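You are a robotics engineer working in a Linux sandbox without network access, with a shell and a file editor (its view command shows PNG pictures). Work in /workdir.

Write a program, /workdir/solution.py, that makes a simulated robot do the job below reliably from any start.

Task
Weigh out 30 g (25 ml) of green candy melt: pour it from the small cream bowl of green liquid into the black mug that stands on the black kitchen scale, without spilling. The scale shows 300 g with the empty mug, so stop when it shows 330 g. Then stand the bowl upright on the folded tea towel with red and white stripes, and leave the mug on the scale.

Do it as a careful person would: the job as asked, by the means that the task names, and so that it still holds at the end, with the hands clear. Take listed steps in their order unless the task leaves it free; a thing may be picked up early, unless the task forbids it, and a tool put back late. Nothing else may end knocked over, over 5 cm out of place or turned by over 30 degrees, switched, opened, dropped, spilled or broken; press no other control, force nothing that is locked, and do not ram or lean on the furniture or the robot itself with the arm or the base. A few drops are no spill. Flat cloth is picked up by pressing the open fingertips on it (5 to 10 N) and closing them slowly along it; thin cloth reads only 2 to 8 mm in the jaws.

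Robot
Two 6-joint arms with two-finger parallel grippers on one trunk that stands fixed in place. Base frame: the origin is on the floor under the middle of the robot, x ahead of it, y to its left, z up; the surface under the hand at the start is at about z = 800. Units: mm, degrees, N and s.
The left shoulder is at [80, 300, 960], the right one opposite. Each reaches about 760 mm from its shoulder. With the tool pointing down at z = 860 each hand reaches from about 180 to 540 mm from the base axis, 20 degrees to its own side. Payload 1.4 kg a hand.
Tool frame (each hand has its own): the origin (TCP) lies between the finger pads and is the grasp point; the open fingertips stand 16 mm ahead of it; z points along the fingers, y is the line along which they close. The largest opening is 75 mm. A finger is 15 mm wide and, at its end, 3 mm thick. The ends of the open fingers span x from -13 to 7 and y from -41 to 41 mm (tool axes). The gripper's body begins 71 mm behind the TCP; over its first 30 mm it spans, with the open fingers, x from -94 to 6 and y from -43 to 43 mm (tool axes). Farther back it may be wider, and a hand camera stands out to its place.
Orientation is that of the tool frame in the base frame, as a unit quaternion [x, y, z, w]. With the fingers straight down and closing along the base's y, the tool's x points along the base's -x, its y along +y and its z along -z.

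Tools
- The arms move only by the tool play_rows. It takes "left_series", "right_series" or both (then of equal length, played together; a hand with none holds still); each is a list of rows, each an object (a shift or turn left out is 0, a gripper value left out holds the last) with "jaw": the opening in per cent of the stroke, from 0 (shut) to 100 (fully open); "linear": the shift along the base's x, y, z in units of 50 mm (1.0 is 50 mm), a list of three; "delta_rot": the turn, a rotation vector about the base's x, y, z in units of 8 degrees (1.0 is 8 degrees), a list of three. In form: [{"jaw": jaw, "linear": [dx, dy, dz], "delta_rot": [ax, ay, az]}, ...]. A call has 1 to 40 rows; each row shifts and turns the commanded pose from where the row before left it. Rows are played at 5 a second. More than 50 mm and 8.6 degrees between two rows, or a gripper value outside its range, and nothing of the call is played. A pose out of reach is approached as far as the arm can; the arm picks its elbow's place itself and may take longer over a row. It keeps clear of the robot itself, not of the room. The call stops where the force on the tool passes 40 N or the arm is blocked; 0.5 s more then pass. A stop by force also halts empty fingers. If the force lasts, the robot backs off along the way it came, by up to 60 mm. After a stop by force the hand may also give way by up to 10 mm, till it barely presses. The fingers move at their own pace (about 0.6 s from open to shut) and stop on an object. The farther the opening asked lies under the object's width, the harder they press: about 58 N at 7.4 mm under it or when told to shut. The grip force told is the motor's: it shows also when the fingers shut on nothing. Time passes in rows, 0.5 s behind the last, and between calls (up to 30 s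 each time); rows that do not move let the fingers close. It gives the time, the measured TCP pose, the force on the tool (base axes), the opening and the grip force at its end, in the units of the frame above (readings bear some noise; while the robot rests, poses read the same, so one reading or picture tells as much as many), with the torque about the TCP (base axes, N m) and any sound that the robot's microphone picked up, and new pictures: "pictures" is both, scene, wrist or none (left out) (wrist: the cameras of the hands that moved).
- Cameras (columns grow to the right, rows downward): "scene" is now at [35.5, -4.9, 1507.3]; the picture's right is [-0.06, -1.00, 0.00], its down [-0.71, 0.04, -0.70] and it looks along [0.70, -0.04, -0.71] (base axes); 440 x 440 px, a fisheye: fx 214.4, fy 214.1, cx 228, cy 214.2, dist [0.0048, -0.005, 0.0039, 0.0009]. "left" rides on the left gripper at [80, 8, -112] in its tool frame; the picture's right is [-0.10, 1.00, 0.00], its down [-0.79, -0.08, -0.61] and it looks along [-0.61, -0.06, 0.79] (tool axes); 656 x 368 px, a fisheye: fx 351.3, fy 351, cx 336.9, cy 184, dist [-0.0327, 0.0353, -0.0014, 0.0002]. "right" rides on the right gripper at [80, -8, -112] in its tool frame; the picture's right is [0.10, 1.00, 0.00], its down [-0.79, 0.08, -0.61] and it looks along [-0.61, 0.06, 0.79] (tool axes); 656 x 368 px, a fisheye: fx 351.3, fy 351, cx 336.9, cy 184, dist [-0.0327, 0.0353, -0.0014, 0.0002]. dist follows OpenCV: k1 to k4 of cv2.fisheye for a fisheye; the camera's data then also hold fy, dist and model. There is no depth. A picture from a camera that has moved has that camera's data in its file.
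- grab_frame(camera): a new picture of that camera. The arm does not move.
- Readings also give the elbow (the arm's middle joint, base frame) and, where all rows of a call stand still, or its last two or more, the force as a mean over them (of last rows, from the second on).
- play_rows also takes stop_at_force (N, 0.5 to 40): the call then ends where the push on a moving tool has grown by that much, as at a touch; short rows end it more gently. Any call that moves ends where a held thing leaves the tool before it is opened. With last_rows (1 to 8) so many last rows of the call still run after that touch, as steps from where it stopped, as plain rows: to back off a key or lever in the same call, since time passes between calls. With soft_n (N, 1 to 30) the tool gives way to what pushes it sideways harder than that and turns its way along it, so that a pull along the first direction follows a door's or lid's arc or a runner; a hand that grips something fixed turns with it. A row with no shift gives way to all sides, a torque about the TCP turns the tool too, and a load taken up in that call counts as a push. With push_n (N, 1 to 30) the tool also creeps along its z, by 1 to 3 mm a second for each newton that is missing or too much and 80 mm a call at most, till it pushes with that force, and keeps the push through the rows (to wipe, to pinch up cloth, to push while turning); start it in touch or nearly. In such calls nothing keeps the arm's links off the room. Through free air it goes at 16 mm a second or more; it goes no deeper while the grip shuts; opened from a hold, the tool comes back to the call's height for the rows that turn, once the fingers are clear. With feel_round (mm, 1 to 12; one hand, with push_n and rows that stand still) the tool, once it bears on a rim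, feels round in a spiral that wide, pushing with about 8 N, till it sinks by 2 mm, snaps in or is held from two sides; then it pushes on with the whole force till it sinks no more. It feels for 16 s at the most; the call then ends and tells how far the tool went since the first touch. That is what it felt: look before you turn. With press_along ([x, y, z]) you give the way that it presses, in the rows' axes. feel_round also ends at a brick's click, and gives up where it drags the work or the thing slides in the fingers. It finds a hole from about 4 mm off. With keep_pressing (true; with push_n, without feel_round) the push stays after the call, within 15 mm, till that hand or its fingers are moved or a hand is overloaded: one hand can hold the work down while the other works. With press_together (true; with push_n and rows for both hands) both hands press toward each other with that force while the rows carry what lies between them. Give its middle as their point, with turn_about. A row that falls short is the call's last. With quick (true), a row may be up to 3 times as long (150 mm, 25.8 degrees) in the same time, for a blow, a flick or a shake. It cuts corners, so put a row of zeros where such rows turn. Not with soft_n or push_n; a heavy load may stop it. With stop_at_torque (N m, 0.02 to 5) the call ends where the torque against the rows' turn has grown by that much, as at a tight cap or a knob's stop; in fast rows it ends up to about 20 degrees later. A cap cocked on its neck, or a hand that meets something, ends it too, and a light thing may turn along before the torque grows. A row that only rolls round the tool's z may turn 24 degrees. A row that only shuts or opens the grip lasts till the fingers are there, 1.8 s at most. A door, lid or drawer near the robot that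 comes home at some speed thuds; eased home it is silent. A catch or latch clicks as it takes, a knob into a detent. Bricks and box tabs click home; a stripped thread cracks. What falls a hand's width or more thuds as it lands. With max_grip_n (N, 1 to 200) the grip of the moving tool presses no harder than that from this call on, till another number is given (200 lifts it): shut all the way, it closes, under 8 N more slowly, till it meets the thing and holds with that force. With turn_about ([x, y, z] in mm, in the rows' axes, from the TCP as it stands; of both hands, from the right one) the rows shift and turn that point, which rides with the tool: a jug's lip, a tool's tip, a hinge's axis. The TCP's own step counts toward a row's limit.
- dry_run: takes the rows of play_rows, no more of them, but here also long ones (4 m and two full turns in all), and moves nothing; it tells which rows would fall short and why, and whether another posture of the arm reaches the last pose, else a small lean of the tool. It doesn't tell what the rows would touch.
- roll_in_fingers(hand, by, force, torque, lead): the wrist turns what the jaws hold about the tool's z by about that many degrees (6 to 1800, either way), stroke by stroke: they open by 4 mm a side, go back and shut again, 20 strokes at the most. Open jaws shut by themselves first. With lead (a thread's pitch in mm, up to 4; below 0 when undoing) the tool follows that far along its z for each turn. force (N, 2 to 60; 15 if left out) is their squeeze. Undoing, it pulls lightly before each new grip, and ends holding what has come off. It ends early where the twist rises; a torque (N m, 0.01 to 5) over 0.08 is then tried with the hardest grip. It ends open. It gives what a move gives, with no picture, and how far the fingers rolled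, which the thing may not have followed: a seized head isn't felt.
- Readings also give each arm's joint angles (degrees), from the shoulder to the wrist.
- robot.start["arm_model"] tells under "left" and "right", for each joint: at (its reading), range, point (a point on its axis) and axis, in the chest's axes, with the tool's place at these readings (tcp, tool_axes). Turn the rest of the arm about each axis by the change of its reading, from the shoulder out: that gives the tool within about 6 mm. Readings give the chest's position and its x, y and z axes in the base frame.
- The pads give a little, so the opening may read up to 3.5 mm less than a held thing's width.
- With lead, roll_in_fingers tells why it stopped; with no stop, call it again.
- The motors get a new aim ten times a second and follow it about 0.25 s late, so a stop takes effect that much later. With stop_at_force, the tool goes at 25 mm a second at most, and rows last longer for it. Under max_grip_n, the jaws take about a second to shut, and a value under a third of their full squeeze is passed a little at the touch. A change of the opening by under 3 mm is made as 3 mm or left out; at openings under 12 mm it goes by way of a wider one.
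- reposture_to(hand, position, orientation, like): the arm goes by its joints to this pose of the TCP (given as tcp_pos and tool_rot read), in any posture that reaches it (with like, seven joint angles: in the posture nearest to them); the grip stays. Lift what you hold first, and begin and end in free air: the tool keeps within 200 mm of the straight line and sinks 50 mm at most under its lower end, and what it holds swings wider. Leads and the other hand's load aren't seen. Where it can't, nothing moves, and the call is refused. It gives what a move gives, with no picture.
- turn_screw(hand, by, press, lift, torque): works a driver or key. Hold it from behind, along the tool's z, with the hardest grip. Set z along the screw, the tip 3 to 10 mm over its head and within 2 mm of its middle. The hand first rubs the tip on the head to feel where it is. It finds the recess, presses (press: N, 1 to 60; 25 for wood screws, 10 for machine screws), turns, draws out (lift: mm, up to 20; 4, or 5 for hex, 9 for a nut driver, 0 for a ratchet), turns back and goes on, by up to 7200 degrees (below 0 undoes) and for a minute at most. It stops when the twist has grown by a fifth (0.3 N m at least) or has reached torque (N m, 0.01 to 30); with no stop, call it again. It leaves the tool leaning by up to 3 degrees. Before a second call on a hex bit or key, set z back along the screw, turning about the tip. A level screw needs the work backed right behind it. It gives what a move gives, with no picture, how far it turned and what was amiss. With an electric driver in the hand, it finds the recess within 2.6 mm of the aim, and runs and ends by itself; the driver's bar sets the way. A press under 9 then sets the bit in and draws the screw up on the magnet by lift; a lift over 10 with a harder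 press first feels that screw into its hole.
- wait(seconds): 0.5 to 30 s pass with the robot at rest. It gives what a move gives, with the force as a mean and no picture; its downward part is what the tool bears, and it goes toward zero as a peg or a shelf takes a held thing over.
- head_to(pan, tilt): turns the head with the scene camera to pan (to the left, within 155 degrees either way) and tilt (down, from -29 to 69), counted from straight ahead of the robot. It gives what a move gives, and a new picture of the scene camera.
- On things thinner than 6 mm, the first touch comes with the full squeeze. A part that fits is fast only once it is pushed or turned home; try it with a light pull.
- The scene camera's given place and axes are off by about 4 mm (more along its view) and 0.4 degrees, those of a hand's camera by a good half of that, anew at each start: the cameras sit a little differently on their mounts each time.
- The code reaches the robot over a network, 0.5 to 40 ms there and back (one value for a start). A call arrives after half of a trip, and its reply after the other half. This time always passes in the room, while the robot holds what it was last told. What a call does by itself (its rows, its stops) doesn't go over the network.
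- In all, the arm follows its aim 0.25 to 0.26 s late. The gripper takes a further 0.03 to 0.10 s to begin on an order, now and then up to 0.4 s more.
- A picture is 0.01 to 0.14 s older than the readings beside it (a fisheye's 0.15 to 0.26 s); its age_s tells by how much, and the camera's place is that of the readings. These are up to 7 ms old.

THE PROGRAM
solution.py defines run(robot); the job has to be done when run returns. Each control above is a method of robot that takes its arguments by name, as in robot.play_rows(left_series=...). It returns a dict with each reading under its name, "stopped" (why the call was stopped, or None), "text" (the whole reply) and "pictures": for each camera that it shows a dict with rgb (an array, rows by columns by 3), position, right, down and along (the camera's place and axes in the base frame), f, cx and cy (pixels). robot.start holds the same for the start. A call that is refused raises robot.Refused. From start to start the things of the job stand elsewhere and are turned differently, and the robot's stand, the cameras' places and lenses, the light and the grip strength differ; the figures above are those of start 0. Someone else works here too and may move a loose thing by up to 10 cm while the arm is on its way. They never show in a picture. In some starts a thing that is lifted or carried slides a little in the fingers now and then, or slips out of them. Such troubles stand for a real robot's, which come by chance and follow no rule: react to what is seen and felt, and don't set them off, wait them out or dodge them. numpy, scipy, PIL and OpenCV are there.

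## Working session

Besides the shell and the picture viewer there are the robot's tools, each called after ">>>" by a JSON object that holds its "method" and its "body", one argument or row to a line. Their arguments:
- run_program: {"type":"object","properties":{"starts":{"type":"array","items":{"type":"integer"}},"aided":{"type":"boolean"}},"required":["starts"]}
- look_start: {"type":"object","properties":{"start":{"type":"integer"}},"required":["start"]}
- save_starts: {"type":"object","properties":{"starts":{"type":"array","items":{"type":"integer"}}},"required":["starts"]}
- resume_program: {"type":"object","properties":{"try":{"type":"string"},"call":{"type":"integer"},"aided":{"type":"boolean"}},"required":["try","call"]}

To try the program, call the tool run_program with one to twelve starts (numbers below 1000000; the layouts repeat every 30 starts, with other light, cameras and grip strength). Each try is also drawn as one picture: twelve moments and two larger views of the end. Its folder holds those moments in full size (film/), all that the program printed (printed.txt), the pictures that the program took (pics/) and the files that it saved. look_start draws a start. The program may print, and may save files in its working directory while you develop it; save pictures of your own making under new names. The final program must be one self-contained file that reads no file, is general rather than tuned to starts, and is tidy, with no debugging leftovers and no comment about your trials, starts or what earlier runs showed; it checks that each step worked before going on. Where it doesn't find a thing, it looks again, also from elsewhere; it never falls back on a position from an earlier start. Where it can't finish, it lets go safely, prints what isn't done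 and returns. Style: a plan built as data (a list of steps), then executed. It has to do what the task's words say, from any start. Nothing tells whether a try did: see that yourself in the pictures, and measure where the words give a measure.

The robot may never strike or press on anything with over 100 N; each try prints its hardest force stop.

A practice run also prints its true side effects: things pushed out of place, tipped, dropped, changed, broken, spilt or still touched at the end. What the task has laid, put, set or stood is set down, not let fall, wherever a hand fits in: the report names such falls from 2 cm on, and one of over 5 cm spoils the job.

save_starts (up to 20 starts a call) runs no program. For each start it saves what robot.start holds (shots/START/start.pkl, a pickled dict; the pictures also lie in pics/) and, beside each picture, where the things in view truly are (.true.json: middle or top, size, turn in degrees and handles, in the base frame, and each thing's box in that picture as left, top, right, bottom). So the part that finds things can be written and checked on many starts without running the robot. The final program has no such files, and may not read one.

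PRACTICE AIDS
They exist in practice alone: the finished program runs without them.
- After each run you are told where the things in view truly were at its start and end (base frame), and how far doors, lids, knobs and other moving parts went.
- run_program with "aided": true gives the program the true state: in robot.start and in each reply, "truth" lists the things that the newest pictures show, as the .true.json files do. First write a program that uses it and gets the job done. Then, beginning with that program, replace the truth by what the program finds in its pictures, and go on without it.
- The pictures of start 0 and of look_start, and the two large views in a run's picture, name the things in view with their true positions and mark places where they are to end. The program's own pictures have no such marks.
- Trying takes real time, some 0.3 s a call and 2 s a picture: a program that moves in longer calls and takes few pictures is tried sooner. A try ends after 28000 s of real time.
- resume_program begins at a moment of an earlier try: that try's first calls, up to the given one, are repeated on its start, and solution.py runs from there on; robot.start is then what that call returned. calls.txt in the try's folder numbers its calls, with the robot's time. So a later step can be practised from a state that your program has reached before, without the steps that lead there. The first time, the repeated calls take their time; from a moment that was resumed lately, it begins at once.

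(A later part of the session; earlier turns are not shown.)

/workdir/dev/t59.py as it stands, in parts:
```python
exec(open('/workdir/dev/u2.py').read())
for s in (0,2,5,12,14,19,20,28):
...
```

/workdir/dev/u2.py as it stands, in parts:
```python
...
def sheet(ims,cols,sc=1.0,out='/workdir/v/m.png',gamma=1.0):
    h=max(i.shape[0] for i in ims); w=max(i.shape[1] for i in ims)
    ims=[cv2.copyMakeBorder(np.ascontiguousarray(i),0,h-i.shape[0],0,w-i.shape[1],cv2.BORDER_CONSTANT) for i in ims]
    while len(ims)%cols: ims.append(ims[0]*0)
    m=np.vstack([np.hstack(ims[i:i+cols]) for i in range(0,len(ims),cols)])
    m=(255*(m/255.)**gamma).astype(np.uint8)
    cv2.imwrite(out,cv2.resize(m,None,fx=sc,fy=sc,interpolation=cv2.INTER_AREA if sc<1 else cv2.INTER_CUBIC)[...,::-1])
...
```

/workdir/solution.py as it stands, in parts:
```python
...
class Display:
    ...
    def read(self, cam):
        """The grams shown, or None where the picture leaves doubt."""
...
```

View /workdir/v/end.png

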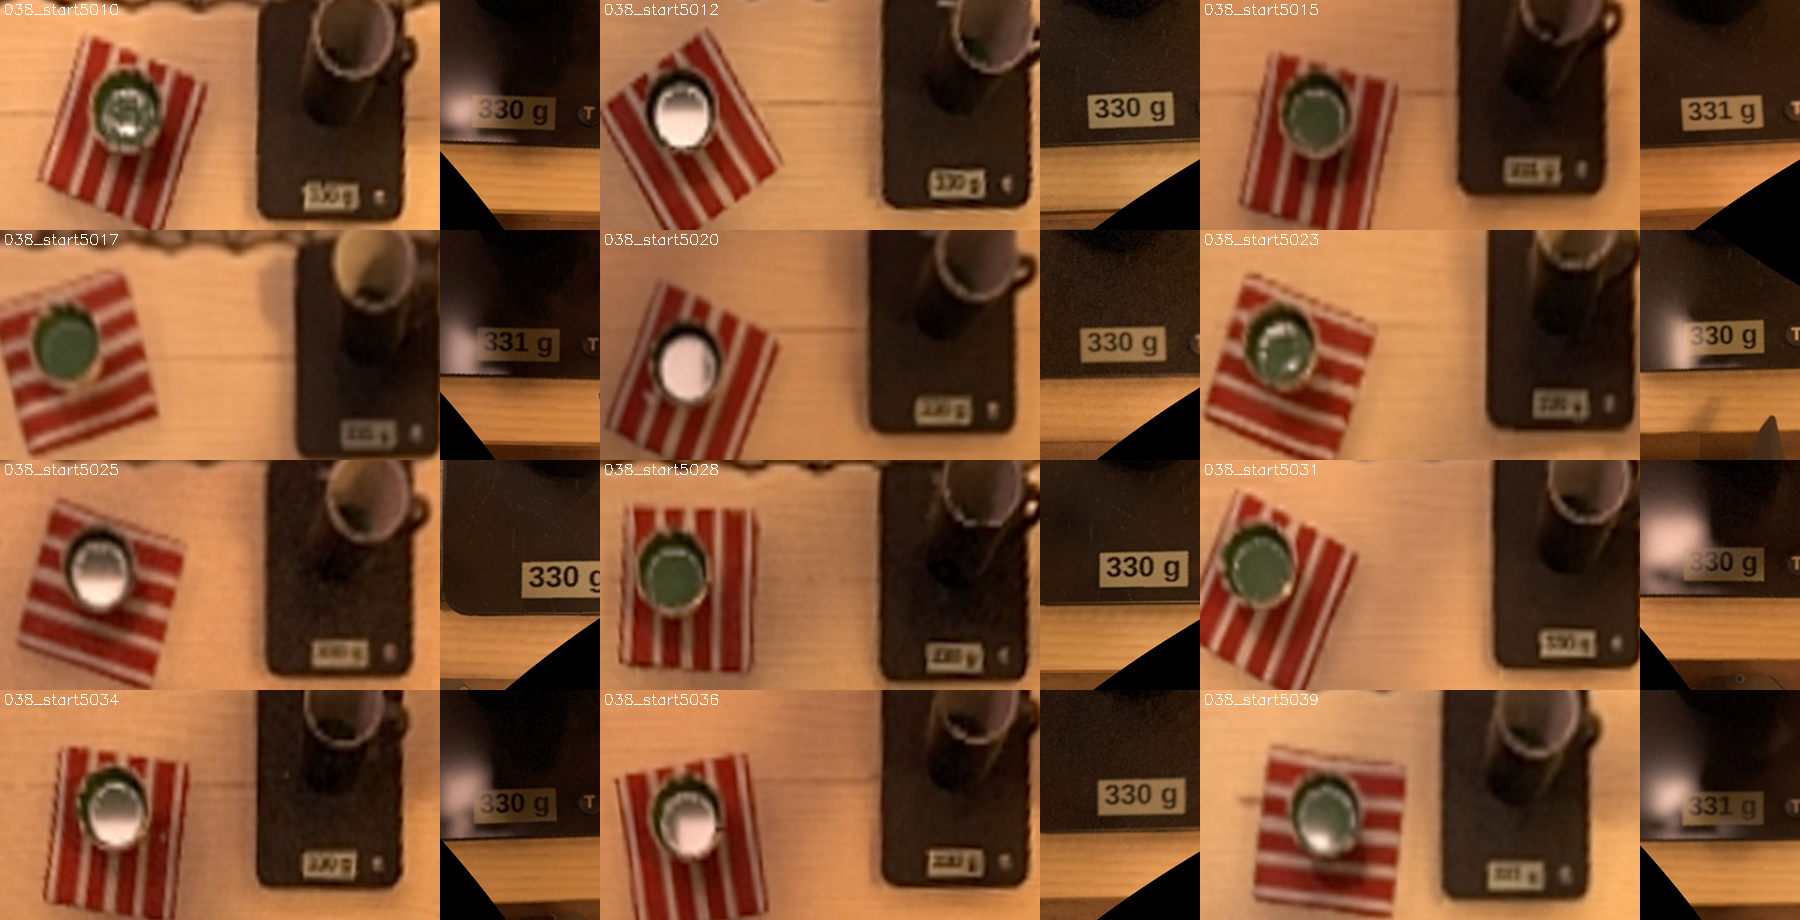

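```bash
cd /workdir; python3 - <<'E'
exec(open('/workdir/dev/u2.py').read())
ims=[]
for n in (30,38,68,156,163):
    im=cv2.imread(f'/workdir/runs/038_start5025/pics/{n:03d}_left.png')[...,::-1].copy()
    cv2.putText(im,str(n),(3,18),0,0.6,(255,255,255),1); ims.append(im)
sheet(ims,3,0.9,gamma=0.7)
E
tail -25 solution.py
```

```text
def execute(plan):
    """Runs the steps that are still needed, and gives the one that failed, or None."""
    for step in plan:
        try:
            if step.needed():
                step.action()
        except Setback as setback:
            print(f"Could not {step.goal}: {setback}.")
            return step
    return None


def run(robot):
    job = Job(robot)
    plan = build_plan(job)
    for _ in range(ROUNDS):
        failed = execute(plan)
        if failed is None:
            return
    job.let_go_safely()
    print(f"Not done: {failed.goal}.")
    if not job.weighed:
        print(f"The {WANTED_GRAMS - EMPTY_GRAMS} g are not weighed out; the scale last showed {job.grams} g.")
```

View /workdir/v/m.png

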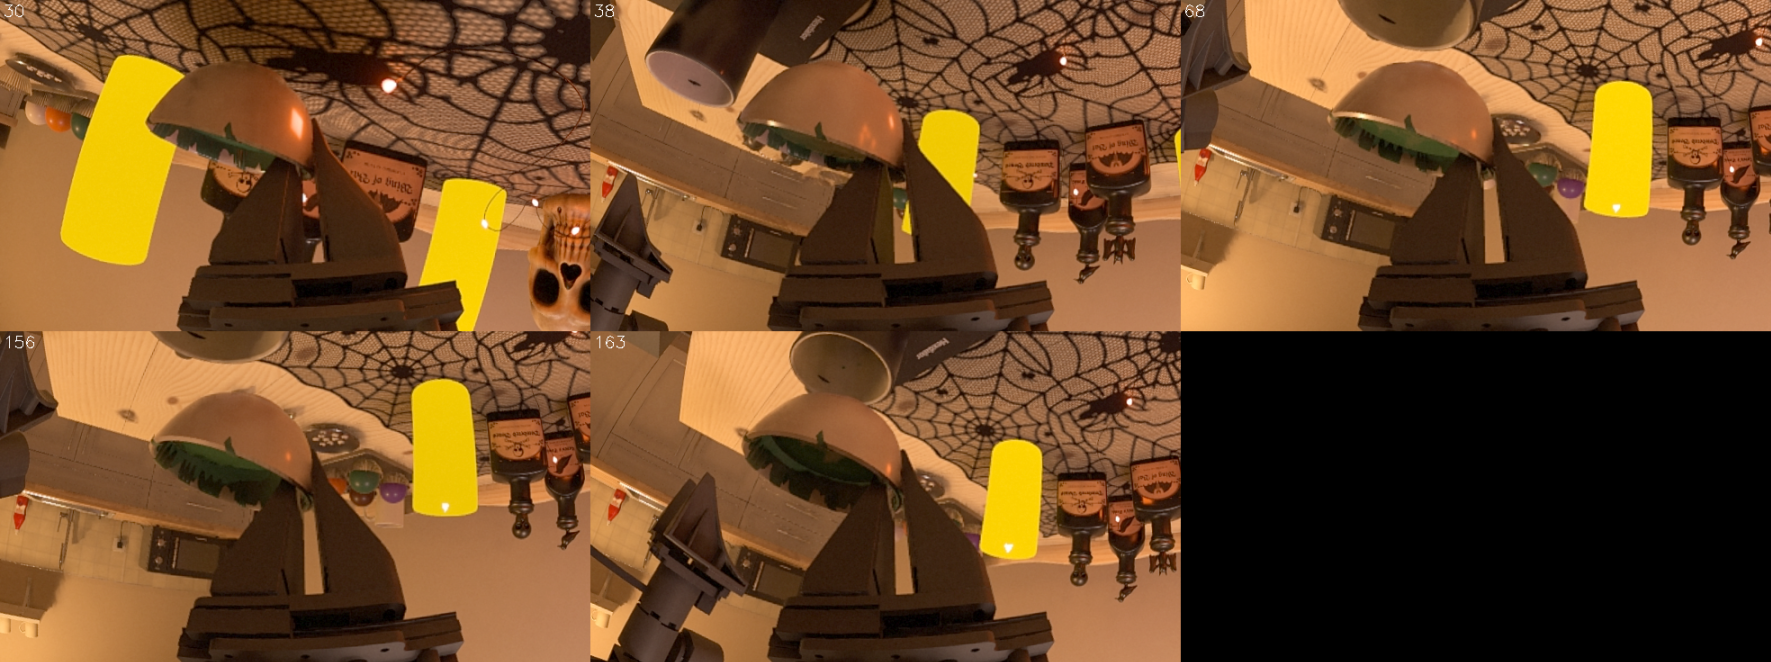

